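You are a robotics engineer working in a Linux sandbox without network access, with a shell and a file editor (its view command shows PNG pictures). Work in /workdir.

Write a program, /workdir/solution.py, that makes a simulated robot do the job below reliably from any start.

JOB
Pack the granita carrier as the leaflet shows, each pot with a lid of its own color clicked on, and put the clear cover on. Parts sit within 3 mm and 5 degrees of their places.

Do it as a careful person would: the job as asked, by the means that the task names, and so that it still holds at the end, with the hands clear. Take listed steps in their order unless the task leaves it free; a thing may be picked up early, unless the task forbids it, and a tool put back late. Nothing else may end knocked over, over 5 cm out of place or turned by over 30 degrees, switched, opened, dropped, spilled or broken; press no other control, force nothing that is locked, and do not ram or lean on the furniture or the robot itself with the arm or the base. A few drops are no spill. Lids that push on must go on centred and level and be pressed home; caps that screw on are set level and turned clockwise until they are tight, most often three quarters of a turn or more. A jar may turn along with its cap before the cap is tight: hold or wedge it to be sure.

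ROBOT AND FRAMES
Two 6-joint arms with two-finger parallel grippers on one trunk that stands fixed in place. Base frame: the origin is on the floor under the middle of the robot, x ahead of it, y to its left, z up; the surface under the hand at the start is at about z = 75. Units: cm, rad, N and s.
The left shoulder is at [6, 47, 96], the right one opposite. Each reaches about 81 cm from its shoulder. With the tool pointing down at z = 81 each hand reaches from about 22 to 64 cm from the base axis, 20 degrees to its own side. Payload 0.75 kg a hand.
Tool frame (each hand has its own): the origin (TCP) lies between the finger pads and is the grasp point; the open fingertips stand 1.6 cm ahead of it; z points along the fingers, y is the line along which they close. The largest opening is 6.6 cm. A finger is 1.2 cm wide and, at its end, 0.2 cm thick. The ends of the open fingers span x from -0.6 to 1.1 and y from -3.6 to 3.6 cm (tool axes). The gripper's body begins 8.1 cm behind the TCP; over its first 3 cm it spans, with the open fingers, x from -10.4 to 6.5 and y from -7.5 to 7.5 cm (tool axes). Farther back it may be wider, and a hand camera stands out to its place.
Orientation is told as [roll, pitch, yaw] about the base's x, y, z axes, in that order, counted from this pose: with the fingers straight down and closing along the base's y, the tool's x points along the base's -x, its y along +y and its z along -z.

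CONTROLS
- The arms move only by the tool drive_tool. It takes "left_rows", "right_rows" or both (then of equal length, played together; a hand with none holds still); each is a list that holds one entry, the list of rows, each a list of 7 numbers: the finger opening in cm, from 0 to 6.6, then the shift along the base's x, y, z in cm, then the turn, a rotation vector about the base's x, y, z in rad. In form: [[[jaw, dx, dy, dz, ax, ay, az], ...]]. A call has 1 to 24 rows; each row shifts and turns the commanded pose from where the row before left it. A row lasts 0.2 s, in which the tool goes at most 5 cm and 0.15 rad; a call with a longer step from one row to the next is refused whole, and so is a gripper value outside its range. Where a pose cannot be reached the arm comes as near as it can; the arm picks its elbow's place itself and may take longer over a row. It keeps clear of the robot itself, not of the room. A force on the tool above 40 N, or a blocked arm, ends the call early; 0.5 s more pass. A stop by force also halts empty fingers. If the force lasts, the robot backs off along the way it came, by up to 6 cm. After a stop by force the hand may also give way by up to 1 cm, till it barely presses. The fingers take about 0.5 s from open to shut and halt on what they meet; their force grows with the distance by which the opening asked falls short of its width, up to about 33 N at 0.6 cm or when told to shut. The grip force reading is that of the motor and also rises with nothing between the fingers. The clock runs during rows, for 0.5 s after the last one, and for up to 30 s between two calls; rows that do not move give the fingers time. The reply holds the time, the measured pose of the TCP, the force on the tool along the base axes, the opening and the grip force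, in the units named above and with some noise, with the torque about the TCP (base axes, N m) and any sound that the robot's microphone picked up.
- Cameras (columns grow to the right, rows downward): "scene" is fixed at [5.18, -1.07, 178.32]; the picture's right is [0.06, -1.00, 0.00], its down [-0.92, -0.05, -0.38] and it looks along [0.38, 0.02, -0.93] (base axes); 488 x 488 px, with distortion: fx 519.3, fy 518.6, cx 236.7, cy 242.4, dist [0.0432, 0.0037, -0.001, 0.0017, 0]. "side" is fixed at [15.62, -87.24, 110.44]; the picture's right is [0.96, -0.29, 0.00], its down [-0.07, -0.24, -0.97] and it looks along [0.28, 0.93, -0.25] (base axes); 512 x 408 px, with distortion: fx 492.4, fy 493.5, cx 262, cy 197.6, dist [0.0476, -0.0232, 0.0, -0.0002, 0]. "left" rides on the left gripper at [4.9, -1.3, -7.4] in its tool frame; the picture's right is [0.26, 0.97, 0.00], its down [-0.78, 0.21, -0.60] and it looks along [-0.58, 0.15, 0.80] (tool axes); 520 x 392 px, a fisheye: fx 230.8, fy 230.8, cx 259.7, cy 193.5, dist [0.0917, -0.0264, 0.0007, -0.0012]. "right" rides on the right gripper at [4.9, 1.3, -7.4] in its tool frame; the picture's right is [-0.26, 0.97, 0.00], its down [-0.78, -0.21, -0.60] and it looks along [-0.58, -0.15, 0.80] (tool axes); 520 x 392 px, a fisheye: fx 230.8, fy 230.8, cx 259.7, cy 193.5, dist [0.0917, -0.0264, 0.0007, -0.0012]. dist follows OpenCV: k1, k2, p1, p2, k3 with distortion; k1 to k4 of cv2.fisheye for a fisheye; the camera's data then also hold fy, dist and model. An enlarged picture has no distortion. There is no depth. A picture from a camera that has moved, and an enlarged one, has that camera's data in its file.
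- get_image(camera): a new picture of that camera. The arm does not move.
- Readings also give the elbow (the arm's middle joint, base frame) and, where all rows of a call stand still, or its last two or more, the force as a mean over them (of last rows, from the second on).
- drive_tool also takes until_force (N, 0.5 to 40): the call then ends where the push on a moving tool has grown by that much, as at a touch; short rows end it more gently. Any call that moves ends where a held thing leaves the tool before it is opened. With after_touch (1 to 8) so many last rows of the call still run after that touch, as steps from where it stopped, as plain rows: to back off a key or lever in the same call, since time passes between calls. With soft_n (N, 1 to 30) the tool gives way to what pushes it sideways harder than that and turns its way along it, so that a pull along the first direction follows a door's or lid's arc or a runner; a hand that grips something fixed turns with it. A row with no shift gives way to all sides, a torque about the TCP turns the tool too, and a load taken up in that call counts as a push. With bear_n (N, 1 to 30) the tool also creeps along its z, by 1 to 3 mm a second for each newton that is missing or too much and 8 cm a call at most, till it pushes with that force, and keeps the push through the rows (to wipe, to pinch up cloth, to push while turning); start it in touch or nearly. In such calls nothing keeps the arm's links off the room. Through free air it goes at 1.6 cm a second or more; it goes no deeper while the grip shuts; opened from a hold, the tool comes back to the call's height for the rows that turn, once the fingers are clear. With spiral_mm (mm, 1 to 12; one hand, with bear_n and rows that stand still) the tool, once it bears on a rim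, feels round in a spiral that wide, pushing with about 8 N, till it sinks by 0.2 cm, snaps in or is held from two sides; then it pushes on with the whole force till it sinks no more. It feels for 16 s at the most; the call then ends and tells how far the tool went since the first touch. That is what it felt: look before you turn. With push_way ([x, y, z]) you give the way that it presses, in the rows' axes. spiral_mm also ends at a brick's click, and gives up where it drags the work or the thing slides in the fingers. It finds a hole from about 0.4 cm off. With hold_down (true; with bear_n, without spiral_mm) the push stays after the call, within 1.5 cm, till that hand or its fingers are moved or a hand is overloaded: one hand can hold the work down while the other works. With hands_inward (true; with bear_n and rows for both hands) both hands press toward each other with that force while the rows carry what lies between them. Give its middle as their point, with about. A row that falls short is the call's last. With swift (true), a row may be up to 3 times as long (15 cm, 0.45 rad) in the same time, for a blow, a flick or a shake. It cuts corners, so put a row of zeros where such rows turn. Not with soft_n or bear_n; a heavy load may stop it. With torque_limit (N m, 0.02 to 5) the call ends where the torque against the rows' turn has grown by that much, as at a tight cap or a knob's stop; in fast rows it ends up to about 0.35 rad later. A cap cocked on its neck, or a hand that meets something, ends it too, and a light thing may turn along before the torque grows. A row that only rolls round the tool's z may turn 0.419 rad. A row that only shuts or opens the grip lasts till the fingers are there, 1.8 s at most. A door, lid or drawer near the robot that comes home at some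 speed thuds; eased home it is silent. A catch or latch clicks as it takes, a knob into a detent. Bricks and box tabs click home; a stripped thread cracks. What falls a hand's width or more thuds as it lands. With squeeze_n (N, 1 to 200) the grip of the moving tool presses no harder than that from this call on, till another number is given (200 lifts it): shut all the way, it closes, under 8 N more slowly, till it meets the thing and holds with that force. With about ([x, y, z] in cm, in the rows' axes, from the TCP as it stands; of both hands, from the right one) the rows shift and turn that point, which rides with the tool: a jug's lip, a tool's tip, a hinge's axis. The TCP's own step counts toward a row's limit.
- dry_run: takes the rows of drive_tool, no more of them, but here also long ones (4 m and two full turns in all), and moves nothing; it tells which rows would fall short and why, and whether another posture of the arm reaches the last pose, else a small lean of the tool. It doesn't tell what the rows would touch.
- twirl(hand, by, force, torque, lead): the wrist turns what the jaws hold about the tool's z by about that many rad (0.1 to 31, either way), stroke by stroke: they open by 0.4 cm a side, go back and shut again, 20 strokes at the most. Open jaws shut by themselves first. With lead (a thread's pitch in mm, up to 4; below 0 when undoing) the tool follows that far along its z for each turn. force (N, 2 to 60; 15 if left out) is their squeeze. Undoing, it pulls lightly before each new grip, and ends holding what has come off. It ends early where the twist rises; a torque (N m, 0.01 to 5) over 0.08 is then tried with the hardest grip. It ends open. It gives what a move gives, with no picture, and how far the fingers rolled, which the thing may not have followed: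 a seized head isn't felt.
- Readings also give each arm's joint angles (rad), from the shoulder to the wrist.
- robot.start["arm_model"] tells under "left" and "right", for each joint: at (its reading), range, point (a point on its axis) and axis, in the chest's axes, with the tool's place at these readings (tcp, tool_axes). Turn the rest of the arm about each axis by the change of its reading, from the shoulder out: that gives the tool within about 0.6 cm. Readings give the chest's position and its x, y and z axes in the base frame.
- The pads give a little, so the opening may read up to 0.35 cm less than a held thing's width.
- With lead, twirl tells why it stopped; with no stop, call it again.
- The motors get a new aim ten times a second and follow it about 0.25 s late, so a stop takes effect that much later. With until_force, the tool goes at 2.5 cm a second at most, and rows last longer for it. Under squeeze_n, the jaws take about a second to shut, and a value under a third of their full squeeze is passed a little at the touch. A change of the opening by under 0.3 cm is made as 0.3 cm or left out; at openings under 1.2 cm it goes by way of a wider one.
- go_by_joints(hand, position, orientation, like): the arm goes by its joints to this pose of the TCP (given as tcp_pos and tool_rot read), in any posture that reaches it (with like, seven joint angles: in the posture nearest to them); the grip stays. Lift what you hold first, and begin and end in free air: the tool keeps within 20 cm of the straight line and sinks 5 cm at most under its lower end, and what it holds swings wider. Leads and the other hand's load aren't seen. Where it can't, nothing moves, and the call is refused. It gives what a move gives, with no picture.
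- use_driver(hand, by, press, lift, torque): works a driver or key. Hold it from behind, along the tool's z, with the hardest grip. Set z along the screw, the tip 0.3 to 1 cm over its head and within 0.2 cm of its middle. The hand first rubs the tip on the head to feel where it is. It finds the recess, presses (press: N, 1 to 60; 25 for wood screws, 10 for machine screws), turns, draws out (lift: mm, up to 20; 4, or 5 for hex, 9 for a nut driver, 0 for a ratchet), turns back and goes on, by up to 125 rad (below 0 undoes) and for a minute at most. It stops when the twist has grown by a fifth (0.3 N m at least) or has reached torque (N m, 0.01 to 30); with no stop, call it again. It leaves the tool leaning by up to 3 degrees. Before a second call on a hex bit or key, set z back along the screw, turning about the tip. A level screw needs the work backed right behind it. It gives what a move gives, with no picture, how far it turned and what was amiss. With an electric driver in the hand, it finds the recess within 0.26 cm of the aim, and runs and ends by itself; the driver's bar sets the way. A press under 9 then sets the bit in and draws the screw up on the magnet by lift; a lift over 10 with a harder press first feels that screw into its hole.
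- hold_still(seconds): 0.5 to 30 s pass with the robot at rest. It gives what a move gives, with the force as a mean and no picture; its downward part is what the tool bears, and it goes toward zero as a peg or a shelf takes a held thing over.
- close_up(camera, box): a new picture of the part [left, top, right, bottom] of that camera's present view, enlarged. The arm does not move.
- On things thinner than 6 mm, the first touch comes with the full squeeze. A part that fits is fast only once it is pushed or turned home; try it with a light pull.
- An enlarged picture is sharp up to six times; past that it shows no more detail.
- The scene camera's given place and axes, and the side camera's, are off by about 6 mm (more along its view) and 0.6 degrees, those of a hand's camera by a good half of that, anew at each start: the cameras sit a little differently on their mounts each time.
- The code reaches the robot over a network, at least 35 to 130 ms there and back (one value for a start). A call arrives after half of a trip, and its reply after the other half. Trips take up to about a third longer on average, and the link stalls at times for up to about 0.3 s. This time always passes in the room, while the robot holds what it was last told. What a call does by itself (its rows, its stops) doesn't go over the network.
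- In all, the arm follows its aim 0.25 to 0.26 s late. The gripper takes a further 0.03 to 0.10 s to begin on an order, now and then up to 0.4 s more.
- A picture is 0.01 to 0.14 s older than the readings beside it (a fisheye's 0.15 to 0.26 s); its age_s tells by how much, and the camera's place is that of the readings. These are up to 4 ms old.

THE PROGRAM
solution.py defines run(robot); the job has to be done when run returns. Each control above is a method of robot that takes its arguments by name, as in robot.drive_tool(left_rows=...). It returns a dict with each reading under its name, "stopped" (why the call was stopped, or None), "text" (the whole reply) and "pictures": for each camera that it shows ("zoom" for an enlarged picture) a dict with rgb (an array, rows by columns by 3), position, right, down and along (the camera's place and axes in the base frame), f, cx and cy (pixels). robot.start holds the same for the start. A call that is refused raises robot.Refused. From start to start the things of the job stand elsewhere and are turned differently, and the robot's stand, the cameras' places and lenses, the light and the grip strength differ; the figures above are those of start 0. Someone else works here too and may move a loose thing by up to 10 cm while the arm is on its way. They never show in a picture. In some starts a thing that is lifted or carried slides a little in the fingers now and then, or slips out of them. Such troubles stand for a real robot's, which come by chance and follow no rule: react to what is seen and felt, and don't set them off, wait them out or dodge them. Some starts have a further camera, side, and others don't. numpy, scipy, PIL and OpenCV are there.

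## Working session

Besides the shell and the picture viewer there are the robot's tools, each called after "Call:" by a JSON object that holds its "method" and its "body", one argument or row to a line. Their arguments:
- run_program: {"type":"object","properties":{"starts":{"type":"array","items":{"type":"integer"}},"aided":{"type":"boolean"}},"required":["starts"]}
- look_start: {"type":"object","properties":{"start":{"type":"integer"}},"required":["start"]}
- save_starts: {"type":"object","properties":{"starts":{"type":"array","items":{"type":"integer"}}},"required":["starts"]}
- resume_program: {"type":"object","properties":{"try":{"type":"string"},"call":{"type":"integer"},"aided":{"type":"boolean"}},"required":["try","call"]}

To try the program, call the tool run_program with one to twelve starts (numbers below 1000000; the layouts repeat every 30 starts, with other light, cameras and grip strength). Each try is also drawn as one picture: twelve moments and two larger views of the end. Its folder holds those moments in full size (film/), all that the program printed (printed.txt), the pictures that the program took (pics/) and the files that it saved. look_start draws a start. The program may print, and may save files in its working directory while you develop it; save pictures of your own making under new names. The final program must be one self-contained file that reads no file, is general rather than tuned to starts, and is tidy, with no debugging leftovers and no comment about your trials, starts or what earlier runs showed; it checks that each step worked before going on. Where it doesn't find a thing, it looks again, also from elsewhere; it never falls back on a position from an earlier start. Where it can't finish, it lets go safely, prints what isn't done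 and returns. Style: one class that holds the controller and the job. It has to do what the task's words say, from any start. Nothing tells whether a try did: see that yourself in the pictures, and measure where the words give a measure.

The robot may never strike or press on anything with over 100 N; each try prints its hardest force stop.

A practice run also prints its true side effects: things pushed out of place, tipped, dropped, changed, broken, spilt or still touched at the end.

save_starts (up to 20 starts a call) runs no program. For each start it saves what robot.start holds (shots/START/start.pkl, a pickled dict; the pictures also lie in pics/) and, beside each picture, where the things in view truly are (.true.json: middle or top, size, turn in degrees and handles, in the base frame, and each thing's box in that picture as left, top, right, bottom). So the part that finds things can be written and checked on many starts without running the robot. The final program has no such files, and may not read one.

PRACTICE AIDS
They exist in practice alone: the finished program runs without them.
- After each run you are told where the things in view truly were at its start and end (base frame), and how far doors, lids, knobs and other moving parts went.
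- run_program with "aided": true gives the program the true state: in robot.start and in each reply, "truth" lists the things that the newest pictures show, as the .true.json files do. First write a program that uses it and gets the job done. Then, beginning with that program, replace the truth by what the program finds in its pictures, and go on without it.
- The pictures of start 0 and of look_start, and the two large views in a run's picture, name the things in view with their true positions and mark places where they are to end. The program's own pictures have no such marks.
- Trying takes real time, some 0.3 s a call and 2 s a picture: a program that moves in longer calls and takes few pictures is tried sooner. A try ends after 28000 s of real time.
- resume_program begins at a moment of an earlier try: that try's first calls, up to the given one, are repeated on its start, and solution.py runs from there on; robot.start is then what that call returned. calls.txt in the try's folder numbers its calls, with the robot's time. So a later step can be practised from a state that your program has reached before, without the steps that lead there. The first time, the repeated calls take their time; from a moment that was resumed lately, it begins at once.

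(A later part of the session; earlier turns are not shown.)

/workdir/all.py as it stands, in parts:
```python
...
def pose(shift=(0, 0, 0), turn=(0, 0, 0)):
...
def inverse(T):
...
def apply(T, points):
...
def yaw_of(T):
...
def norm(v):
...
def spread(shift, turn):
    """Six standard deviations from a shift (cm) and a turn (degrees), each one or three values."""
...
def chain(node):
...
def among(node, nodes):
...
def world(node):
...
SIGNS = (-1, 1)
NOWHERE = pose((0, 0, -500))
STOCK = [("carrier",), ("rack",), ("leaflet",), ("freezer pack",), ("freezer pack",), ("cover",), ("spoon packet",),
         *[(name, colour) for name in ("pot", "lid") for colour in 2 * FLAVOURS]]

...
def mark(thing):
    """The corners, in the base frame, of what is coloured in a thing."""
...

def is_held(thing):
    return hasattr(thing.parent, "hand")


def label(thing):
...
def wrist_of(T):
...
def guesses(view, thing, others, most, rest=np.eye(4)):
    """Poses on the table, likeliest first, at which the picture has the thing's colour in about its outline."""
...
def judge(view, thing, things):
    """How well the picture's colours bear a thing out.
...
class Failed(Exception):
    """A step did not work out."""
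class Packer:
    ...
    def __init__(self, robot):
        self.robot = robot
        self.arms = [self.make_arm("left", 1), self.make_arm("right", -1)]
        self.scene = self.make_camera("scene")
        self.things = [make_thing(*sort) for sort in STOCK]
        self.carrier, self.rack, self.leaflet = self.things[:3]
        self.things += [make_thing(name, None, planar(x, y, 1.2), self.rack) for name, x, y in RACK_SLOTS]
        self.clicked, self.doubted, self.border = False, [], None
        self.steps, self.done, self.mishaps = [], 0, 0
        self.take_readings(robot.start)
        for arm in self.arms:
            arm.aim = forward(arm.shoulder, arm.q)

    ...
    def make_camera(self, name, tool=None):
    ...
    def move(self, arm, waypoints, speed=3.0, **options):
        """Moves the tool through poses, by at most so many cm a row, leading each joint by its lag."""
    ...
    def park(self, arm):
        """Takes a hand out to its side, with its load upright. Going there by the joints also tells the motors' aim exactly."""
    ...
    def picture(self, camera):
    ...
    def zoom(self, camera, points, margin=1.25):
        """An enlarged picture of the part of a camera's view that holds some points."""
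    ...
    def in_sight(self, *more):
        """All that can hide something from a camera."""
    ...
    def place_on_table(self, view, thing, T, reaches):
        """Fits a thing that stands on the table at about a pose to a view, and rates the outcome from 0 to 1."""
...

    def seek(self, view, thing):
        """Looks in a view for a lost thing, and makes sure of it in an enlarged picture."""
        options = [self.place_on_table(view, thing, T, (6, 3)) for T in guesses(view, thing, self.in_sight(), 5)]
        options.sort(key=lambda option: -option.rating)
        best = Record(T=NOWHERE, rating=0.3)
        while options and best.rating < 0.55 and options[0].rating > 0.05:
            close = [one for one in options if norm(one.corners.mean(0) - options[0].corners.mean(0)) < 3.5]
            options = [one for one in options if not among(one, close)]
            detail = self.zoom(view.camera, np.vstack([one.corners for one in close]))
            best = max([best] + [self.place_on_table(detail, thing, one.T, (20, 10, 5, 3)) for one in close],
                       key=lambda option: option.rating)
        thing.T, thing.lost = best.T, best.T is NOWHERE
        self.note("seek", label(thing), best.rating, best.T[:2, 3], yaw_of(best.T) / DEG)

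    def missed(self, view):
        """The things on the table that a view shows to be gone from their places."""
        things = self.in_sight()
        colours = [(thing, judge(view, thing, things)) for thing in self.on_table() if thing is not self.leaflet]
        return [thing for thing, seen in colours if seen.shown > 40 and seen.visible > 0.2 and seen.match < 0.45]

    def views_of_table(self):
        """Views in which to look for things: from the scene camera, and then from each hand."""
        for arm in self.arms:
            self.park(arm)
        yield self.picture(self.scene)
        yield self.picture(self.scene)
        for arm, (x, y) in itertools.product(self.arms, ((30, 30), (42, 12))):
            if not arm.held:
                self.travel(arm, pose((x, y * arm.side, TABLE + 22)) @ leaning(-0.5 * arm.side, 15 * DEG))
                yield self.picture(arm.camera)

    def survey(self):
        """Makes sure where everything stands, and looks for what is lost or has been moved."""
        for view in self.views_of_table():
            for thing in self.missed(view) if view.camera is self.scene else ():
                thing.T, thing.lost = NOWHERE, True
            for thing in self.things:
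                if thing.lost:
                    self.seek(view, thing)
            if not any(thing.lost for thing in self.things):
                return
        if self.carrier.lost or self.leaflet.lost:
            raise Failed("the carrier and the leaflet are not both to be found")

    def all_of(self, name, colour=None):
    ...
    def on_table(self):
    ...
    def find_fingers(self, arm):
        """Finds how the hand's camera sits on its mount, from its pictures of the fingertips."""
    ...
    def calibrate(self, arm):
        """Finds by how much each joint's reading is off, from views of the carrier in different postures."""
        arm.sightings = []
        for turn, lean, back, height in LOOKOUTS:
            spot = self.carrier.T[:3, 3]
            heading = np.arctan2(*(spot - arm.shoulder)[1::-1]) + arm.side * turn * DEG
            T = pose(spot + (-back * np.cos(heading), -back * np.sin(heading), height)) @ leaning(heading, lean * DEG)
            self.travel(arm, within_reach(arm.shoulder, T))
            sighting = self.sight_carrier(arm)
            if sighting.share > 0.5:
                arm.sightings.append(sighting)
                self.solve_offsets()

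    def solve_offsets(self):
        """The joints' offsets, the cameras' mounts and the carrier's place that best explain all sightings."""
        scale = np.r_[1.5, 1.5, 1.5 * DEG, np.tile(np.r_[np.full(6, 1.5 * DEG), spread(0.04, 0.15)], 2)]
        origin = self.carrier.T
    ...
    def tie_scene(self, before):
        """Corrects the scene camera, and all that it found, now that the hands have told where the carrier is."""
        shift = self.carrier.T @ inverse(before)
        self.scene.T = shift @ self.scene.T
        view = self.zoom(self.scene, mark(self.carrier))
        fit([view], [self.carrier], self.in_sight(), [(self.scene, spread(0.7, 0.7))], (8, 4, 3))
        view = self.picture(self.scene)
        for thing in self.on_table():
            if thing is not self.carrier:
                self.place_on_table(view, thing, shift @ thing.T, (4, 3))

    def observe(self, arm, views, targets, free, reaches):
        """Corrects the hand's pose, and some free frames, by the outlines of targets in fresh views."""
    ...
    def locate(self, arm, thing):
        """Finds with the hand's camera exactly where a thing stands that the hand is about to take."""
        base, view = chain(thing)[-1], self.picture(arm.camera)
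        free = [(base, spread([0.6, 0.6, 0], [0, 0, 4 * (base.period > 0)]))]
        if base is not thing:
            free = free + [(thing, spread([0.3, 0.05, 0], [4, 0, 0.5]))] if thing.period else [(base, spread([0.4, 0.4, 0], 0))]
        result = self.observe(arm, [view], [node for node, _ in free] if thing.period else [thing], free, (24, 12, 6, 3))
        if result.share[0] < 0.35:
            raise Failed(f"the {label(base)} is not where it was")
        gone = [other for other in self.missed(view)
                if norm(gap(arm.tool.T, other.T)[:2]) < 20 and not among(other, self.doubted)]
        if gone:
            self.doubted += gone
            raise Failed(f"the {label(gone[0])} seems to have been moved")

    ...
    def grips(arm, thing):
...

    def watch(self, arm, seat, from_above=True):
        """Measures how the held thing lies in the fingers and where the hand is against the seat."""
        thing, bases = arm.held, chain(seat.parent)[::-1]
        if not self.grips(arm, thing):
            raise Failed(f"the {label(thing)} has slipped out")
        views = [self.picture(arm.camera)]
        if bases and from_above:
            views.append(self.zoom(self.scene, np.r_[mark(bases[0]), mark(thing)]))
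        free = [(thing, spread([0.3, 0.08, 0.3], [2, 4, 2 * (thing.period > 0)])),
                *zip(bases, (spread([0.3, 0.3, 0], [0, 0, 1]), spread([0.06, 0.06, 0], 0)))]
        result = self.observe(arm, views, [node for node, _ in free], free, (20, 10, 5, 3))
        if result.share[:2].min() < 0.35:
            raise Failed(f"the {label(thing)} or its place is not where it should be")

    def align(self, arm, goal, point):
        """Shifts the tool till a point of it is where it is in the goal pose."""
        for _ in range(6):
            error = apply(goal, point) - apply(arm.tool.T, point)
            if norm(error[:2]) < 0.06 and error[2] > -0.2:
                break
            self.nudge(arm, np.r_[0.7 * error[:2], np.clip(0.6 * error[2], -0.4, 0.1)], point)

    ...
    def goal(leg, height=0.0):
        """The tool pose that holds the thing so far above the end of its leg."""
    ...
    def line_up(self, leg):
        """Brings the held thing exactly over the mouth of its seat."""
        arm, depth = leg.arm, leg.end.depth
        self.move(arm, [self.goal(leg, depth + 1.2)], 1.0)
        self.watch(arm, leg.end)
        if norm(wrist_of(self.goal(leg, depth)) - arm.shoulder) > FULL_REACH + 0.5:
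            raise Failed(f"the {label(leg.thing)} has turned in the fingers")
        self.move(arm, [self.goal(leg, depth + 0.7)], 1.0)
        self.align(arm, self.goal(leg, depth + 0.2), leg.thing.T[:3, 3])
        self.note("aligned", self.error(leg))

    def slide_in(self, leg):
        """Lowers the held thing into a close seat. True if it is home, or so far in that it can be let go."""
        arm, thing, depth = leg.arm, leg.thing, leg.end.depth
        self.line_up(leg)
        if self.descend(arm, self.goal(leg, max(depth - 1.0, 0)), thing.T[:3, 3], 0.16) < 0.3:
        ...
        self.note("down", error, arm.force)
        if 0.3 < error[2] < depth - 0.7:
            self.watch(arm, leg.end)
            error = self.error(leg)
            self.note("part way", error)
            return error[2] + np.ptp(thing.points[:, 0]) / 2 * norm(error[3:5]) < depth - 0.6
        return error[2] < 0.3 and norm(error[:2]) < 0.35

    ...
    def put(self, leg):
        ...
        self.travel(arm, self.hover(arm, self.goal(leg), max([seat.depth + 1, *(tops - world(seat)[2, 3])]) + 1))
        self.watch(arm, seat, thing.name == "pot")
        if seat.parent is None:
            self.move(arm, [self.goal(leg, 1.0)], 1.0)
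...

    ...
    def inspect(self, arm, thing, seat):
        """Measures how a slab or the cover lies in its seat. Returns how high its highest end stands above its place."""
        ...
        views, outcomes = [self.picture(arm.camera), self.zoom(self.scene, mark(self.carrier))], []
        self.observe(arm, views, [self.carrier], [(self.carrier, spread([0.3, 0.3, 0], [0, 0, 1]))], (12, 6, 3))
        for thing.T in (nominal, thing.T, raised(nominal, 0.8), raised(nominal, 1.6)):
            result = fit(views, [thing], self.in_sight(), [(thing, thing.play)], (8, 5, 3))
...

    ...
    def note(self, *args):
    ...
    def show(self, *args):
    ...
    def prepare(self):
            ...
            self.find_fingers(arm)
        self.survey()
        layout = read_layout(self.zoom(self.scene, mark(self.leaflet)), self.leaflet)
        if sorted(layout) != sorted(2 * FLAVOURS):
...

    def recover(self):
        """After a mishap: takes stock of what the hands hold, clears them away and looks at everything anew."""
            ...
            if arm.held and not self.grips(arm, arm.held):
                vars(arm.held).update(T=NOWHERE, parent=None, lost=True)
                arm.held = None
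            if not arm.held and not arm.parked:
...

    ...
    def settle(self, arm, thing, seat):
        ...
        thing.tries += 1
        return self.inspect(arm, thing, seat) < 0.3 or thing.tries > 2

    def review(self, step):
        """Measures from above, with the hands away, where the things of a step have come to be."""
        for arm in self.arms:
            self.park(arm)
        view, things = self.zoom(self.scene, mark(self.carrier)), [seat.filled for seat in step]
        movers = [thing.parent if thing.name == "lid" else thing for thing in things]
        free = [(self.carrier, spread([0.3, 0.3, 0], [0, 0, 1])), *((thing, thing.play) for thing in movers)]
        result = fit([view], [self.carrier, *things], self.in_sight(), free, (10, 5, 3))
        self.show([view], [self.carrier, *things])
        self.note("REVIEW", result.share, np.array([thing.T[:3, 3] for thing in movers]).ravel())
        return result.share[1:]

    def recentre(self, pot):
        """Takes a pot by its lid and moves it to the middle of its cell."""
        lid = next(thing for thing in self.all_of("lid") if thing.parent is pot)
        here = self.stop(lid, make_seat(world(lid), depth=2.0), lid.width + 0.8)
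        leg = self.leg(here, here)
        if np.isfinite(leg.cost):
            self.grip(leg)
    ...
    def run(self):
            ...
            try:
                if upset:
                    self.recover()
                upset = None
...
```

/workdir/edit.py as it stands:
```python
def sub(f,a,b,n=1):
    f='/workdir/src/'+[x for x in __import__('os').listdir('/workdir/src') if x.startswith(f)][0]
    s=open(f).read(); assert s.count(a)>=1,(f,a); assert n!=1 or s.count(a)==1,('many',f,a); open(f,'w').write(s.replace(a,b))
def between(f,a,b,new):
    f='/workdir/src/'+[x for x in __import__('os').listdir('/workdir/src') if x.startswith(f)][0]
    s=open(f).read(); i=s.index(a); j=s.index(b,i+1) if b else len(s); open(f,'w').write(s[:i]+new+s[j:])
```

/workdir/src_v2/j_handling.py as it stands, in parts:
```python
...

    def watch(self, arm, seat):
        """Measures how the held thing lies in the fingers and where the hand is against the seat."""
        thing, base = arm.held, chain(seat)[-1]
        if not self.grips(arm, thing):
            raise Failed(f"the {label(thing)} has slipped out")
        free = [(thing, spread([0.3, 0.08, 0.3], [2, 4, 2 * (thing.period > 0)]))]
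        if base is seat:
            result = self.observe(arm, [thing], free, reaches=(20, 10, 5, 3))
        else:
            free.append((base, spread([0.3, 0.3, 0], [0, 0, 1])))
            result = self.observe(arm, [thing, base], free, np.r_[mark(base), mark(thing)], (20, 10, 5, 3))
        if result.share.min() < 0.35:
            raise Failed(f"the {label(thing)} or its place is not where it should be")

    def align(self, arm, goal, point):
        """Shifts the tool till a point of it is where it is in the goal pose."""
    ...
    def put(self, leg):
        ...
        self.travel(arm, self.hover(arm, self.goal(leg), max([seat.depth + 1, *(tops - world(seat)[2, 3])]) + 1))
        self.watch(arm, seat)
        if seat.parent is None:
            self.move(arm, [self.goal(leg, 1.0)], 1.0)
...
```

```bash
cd /workdir && python3 - <<'E'
from edit import *
between('h_','    def seek(','    def views_of_table','''    def seek(self, view, thing):
        """Looks in a view for a thing, also where it was, and makes sure of it in an enlarged picture."""
        best, thing.T = Record(T=thing.T, rating=0.45 if thing is self.carrier else 0.3), NOWHERE
        poses = guesses(view, thing, self.in_sight(), 5) + ([] if thing.lost else [best.T])
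        options = sorted((self.place_on_table(view, thing, T, (6, 3)) for T in poses), key=lambda option: -option.rating)
        while options and best.rating < 0.55 and options[0].rating > 0.05:
            close = [one for one in options if norm(one.corners.mean(0) - options[0].corners.mean(0)) < 3.5]
            options = [one for one in options if not among(one, close)]
            detail = self.zoom(view.camera, np.vstack([one.corners for one in close]))
            best = max([best] + [self.place_on_table(detail, thing, one.T, (20, 10, 5, 3)) for one in close],
                       key=lambda option: option.rating)
        thing.T, thing.lost = best.T, best.T is NOWHERE
        self.note("seek", label(thing), best.rating, best.T[:2, 3], yaw_of(best.T) / DEG)

    def missed(self, view):
        """The things on the table that a view shows to be gone from their places."""
        things, unclear = self.in_sight(), [self.leaflet, self.carrier] if self.covered() else [self.leaflet]
        colours = [(thing, judge(view, thing, things)) for thing in self.on_table() if not among(thing, unclear)]
        return [thing for thing, seen in colours if seen.shown > 40 and seen.visible > 0.2 and seen.match < 0.45]

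    def covered(self):
        return self.all_of("cover")[0].parent is self.carrier

''')
sub('h_','''            for thing in self.missed(view) if view.camera is self.scene else ():
                thing.T, thing.lost = NOWHERE, True
            for thing in self.things:
                if thing.lost:
                    self.seek(view, thing)
''','''            overall = view.camera is self.scene
            for thing in self.missed(view) if overall else ():
                lose(thing)
            for thing in self.things:
                if thing.lost or overall and thing is self.carrier and not self.covered():
                    self.seek(view, thing)
''')
sub('c_','''def is_held(thing):''','''def lose(thing):
    thing.T, thing.parent, thing.lost = NOWHERE, None, True


def is_held(thing):''')
sub('k_','''                vars(arm.held).update(T=NOWHERE, parent=None, lost=True)
''','''                lose(arm.held)
''')
sub('k_','''        self.survey()
        layout =''','''        for thing in self.on_table():
            lose(thing)
        self.survey()
        layout =''')
sub('j_','''        base, view = chain(thing)[-1], self.picture(arm.camera)
        free = [(base, spread([0.6, 0.6, 0], [0, 0, 4 * (base.period > 0)]))]
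        if base is not thing:
            free = free + [(thing, spread([0.3, 0.05, 0], [4, 0, 0.5]))] if thing.period else [(base, spread([0.4, 0.4, 0], 0))]
        result = self.observe(arm, [view], [node for node, _ in free] if thing.period else [thing], free, (24, 12, 6, 3))
''','''        base, view = chain(thing)[-1], self.picture(arm.camera)
        if base is thing or not thing.period or thing.name == "cover":
            mover = thing if thing.name == "cover" else base
            free, targets = [(mover, spread([0.6, 0.6, 0], [0, 0, 4 * (thing.period > 0)]))], [thing]
        else:
            free = [(base, spread([0.6, 0.6, 0], [0, 0, 4])), (thing, spread([0.3, 0.05, 0], [4, 0, 0.5]))]
            targets = [base, thing]
        result = self.observe(arm, [view], targets, free, (24, 12, 6, 3))
''')
sub('j_','''        gone = [other for other in self.missed(view)
                if norm(gap(arm.tool.T, other.T)[:2]) < 20 and not among(other, self.doubted)]
''','''        gone = [other for other in self.missed(view)
                if norm(gap(arm.tool.T, other.T)[:2]) < 20 and not among(other, [self.rack, *self.doubted])]
''')
between('j_','    def watch(','    def align','''    def watch(self, arm, seat):
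        """Measures how the held thing lies in the fingers and where the hand is against the seat."""
        thing, bases = arm.held, chain(seat.parent)[::-1]
        if not self.grips(arm, thing):
            raise Failed(f"the {label(thing)} has slipped out")
        views = [self.picture(arm.camera)]
        if bases:
            views.append(self.zoom(self.scene, np.r_[mark(bases[0]), mark(thing)]))
        plays = STAYING if thing.name == "cover" else SHIFTING, spread([0.06, 0.06, 0], 0)
        free = [(thing, spread([0.3, 0.08, 0.3], [2, 4, 2 * (thing.period > 0)])), *zip(bases, plays)]
        result = self.observe(arm, views, [node for node, _ in free], free, (20, 10, 5, 3))
        if result.share[0] < 0.35 or bases and result.share[1] < (0.25 if thing.name == "cover" else 0.45):
            raise Failed(f"the {label(thing)} or its place is not where it should be")

''')
sub('c_','''NOWHERE = pose((0, 0, -500))
''','''NOWHERE = pose((0, 0, -500))
SHIFTING, STAYING = spread([0.3, 0.3, 0], [0, 0, 1]), spread([0.02, 0.02, 0], [0, 0, 0.05])
''')
sub('j_','''        self.move(arm, [self.goal(leg, depth + 1.2)], 1.0)
        self.watch(arm, leg.end)
        if norm(wrist_of(self.goal(leg, depth)) - arm.shoulder) > FULL_REACH + 0.5:
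            raise Failed(f"the {label(leg.thing)} has turned in the fingers")
        self.move(arm, [self.goal(leg, depth + 0.7)], 1.0)
''','''        self.move(arm, [self.goal(leg, depth + 1.4)], 1.0)
        self.watch(arm, leg.end)
        if norm(wrist_of(self.goal(leg, depth)) - arm.shoulder) > FULL_REACH + 0.5:
            raise Failed(f"the {label(leg.thing)} has turned in the fingers")
        self.move(arm, [self.goal(leg, depth + 1.4), self.goal(leg, depth + 0.7)], 0.36)
''')
sub('j_','''        if 0.3 < error[2] < depth - 0.7:
            self.watch(arm, leg.end)
            error = self.error(leg)
            self.note("part way", error)
            return error[2] + np.ptp(thing.points[:, 0]) / 2 * norm(error[3:5]) < depth - 0.6
''','''        if 0.3 < error[2] < depth - 1.1:
            self.watch(arm, leg.end)
            ends = apply(inverse(world(leg.end)) @ world(thing), [(s * thing.points[:, 0].max(), 0, 0) for s in SIGNS])
            self.note("part way", ends.ravel()[:5])
            return (ends[:, 2] < depth - 1.2).all() and (abs(ends[:, 1]) < 0.25).all()
''')
sub('j_','''        self.watch(arm, seat, thing.name == "pot")
''','''        self.watch(arm, seat)
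''')
sub('j_','''        self.observe(arm, views, [self.carrier], [(self.carrier, spread([0.3, 0.3, 0], [0, 0, 1]))], (12, 6, 3))
''','''        free = [(self.carrier, STAYING if self.covered() else SHIFTING)]
        if self.observe(arm, views, [self.carrier], free, (12, 6, 3)).share[0] < 0.45 and not self.covered():
            raise Failed("the carrier has moved")
''')
sub('k_','''        return self.inspect(arm, thing, seat) < 0.3 or thing.tries > 2
''','''        return self.inspect(arm, thing, seat) < (0.55 if thing.name == "cover" else 0.3) or thing.tries > 2
''')
between('k_','    def review(','    def recentre','''    def review(self, step):
        """Measures from above, with the hands away, where the things of a step are, and whether they are all there."""
        for arm in self.arms:
            self.park(arm)
        view, things = self.zoom(self.scene, mark(self.carrier)), [seat.filled for seat in step]
        movers = [thing.parent if thing.name == "lid" else thing for thing in things]
        free = [(self.carrier, STAYING if self.covered() else SHIFTING), *((thing, thing.play) for thing in movers)]
        result = fit([view], [self.carrier, *things], self.in_sight(), free, (10, 5, 3))
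        self.show([view], [self.carrier, *things])
        self.note("REVIEW", result.share, np.array([thing.T[:3, 3] for thing in movers]).ravel())
        if result.share[0] < 0.45 and not self.covered():
            raise Failed("the carrier has moved")
        for seat, thing, share in zip(step, things, result.share[1:]):
            if share < 0.4 and (thing.paint == "grey" or judge(view, thing, self.in_sight()).match < 0.45):
                seat.filled = lose(thing)
                raise Failed(f"the {label(thing)} is not in its place")

''')
E
grep -n "watch(" src/*.py; cat exp1.py | head -40
```

```text
src/j_handling.py:74:    def watch(self, arm, seat):
src/j_handling.py:109:        self.watch(arm, leg.end)
src/j_handling.py:125:            self.watch(arm, leg.end)
src/j_handling.py:185:        self.watch(arm, seat)
import numpy as np
def body(G,P,D):
    globals().update({k:v for k,v in G.items() if k[0]!='_'})
    seat=[s for s in P.steps[P.done] if s.filled is None][0]
    leg=P.plan(P.candidates(seat),seat); arm,thing=leg.arm,leg.thing
    P.grip(leg); P.move(arm,[P.hover(arm,arm.tool.T,3.5)],.8); P.travel(arm,P.hover(arm,P.goal(leg),6)); P.watch(arm,seat)
    rng=np.random.default_rng(1); T0=thing.T.copy(); H=seat.depth+1.3; foot=thing.T[:3,3]
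    def old():
        P.move(arm,[P.goal(leg,H+.7)],1.); P.align(arm,P.goal(leg,H+.2),foot)
    def two():
        P.move(arm,[P.goal(leg,H+1.4),P.goal(leg,H+.7)],.36); P.align(arm,P.goal(leg,H+.2),foot)
    def mono(k=1):
        g=P.goal(leg); out=(g[:3,3]-arm.shoulder)*[1,1,0]; out/=norm(out); way=out+np.cross([0,0,.7*k],out)
        P.move(arm,[pose(-.7*way)@P.goal(leg,H+1.5),pose(-.3*way)@P.goal(leg,H+.9)],.42)
        for _ in range(6):
            e=apply(P.goal(leg,H+.2),foot)-apply(arm.tool.T,foot)
            if norm(e[:2])<.06 and e[2]>-.2: break
            P.nudge(arm,np.r_[.65*e[:2],np.clip(.5*e[2],-.4,0 if e[2]<.15 else .1)],foot)
    for rep in range(6):
        pert=pose(rng.normal(0,.1,3),rng.normal(0,1.2*DEG,3))
        for f in (old,two,mono):
            thing.T=T0; P.move(arm,[P.goal(leg,H+2.5)],1.); P.move(arm,[P.goal(leg,H+1.2)],1.)
            thing.T=T0@pert; foot=thing.T[:3,3]; n=len(D.tap.calls); f(); n=len(D.tap.calls)-n; E=[]
            for h in (0,-.2,-.4,-.6):
                P.descend(arm,P.goal(leg,H+h),foot,.16); e=gap(np.eye(4),inverse(world(seat)@leg.end_turn)@world(thing)); E.append(e)
            E=np.array(E)*[10,10,10,57.3,57.3,57.3]
            D.log('TRIAL',f.__name__,n,'along %.1f across %.1f roll %.1f pitch %.1f yaw %.1f'%tuple(abs(E).max(0)[[0,1,3,4,5]]))
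```

```bash
cd /workdir && python3 - <<'E'
from edit import *
sub('k_','''                seat.filled = lose(thing)
''','''                lose(thing)
                seat.filled = None
''')
between('k_','''        for arm in self.arms:
            self.park(arm)
            self.find_fingers(arm)''','''        layout =''','''        self.scene = self.make_camera("scene")
        for thing in self.on_table():
            lose(thing)
        for arm in self.arms:
            arm.sightings = []
            self.park(arm)
            self.find_fingers(arm)
        self.survey()
''')
sub('k_','''                if upset:
                    self.recover()''','''                if upset and self.steps:
                    self.recover()''')
sub('h_','''        arm.sightings = []
        for turn''','''        for turn''')
sub('h_','''                self.solve_offsets()

''','''                self.solve_offsets()
        if len(arm.sightings) < 4:
            raise Failed(f"the {arm.hand} hand's camera has too few views of the carrier")

''')
sub('h_','''        fit([view], [self.carrier], self.in_sight(), [(self.scene, spread(0.7, 0.7))], (8, 4, 3))
''','''        if fit([view], [self.carrier], self.in_sight(), [(self.scene, spread(0.7, 0.7))], (8, 4, 3)).share[0] < 0.6:
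            raise Failed("the carrier has moved")
''')
sub('h_','''            if sighting.share > 0.5:''','''            self.note("sighting", sighting.share)
            if sighting.share > 0.5:''')
E
python3 -c "import off" && cat solution.py
```

```text
import sys; sys.path.insert(0,'/workdir')
import devrun
def run(robot): devrun.main(robot)
```

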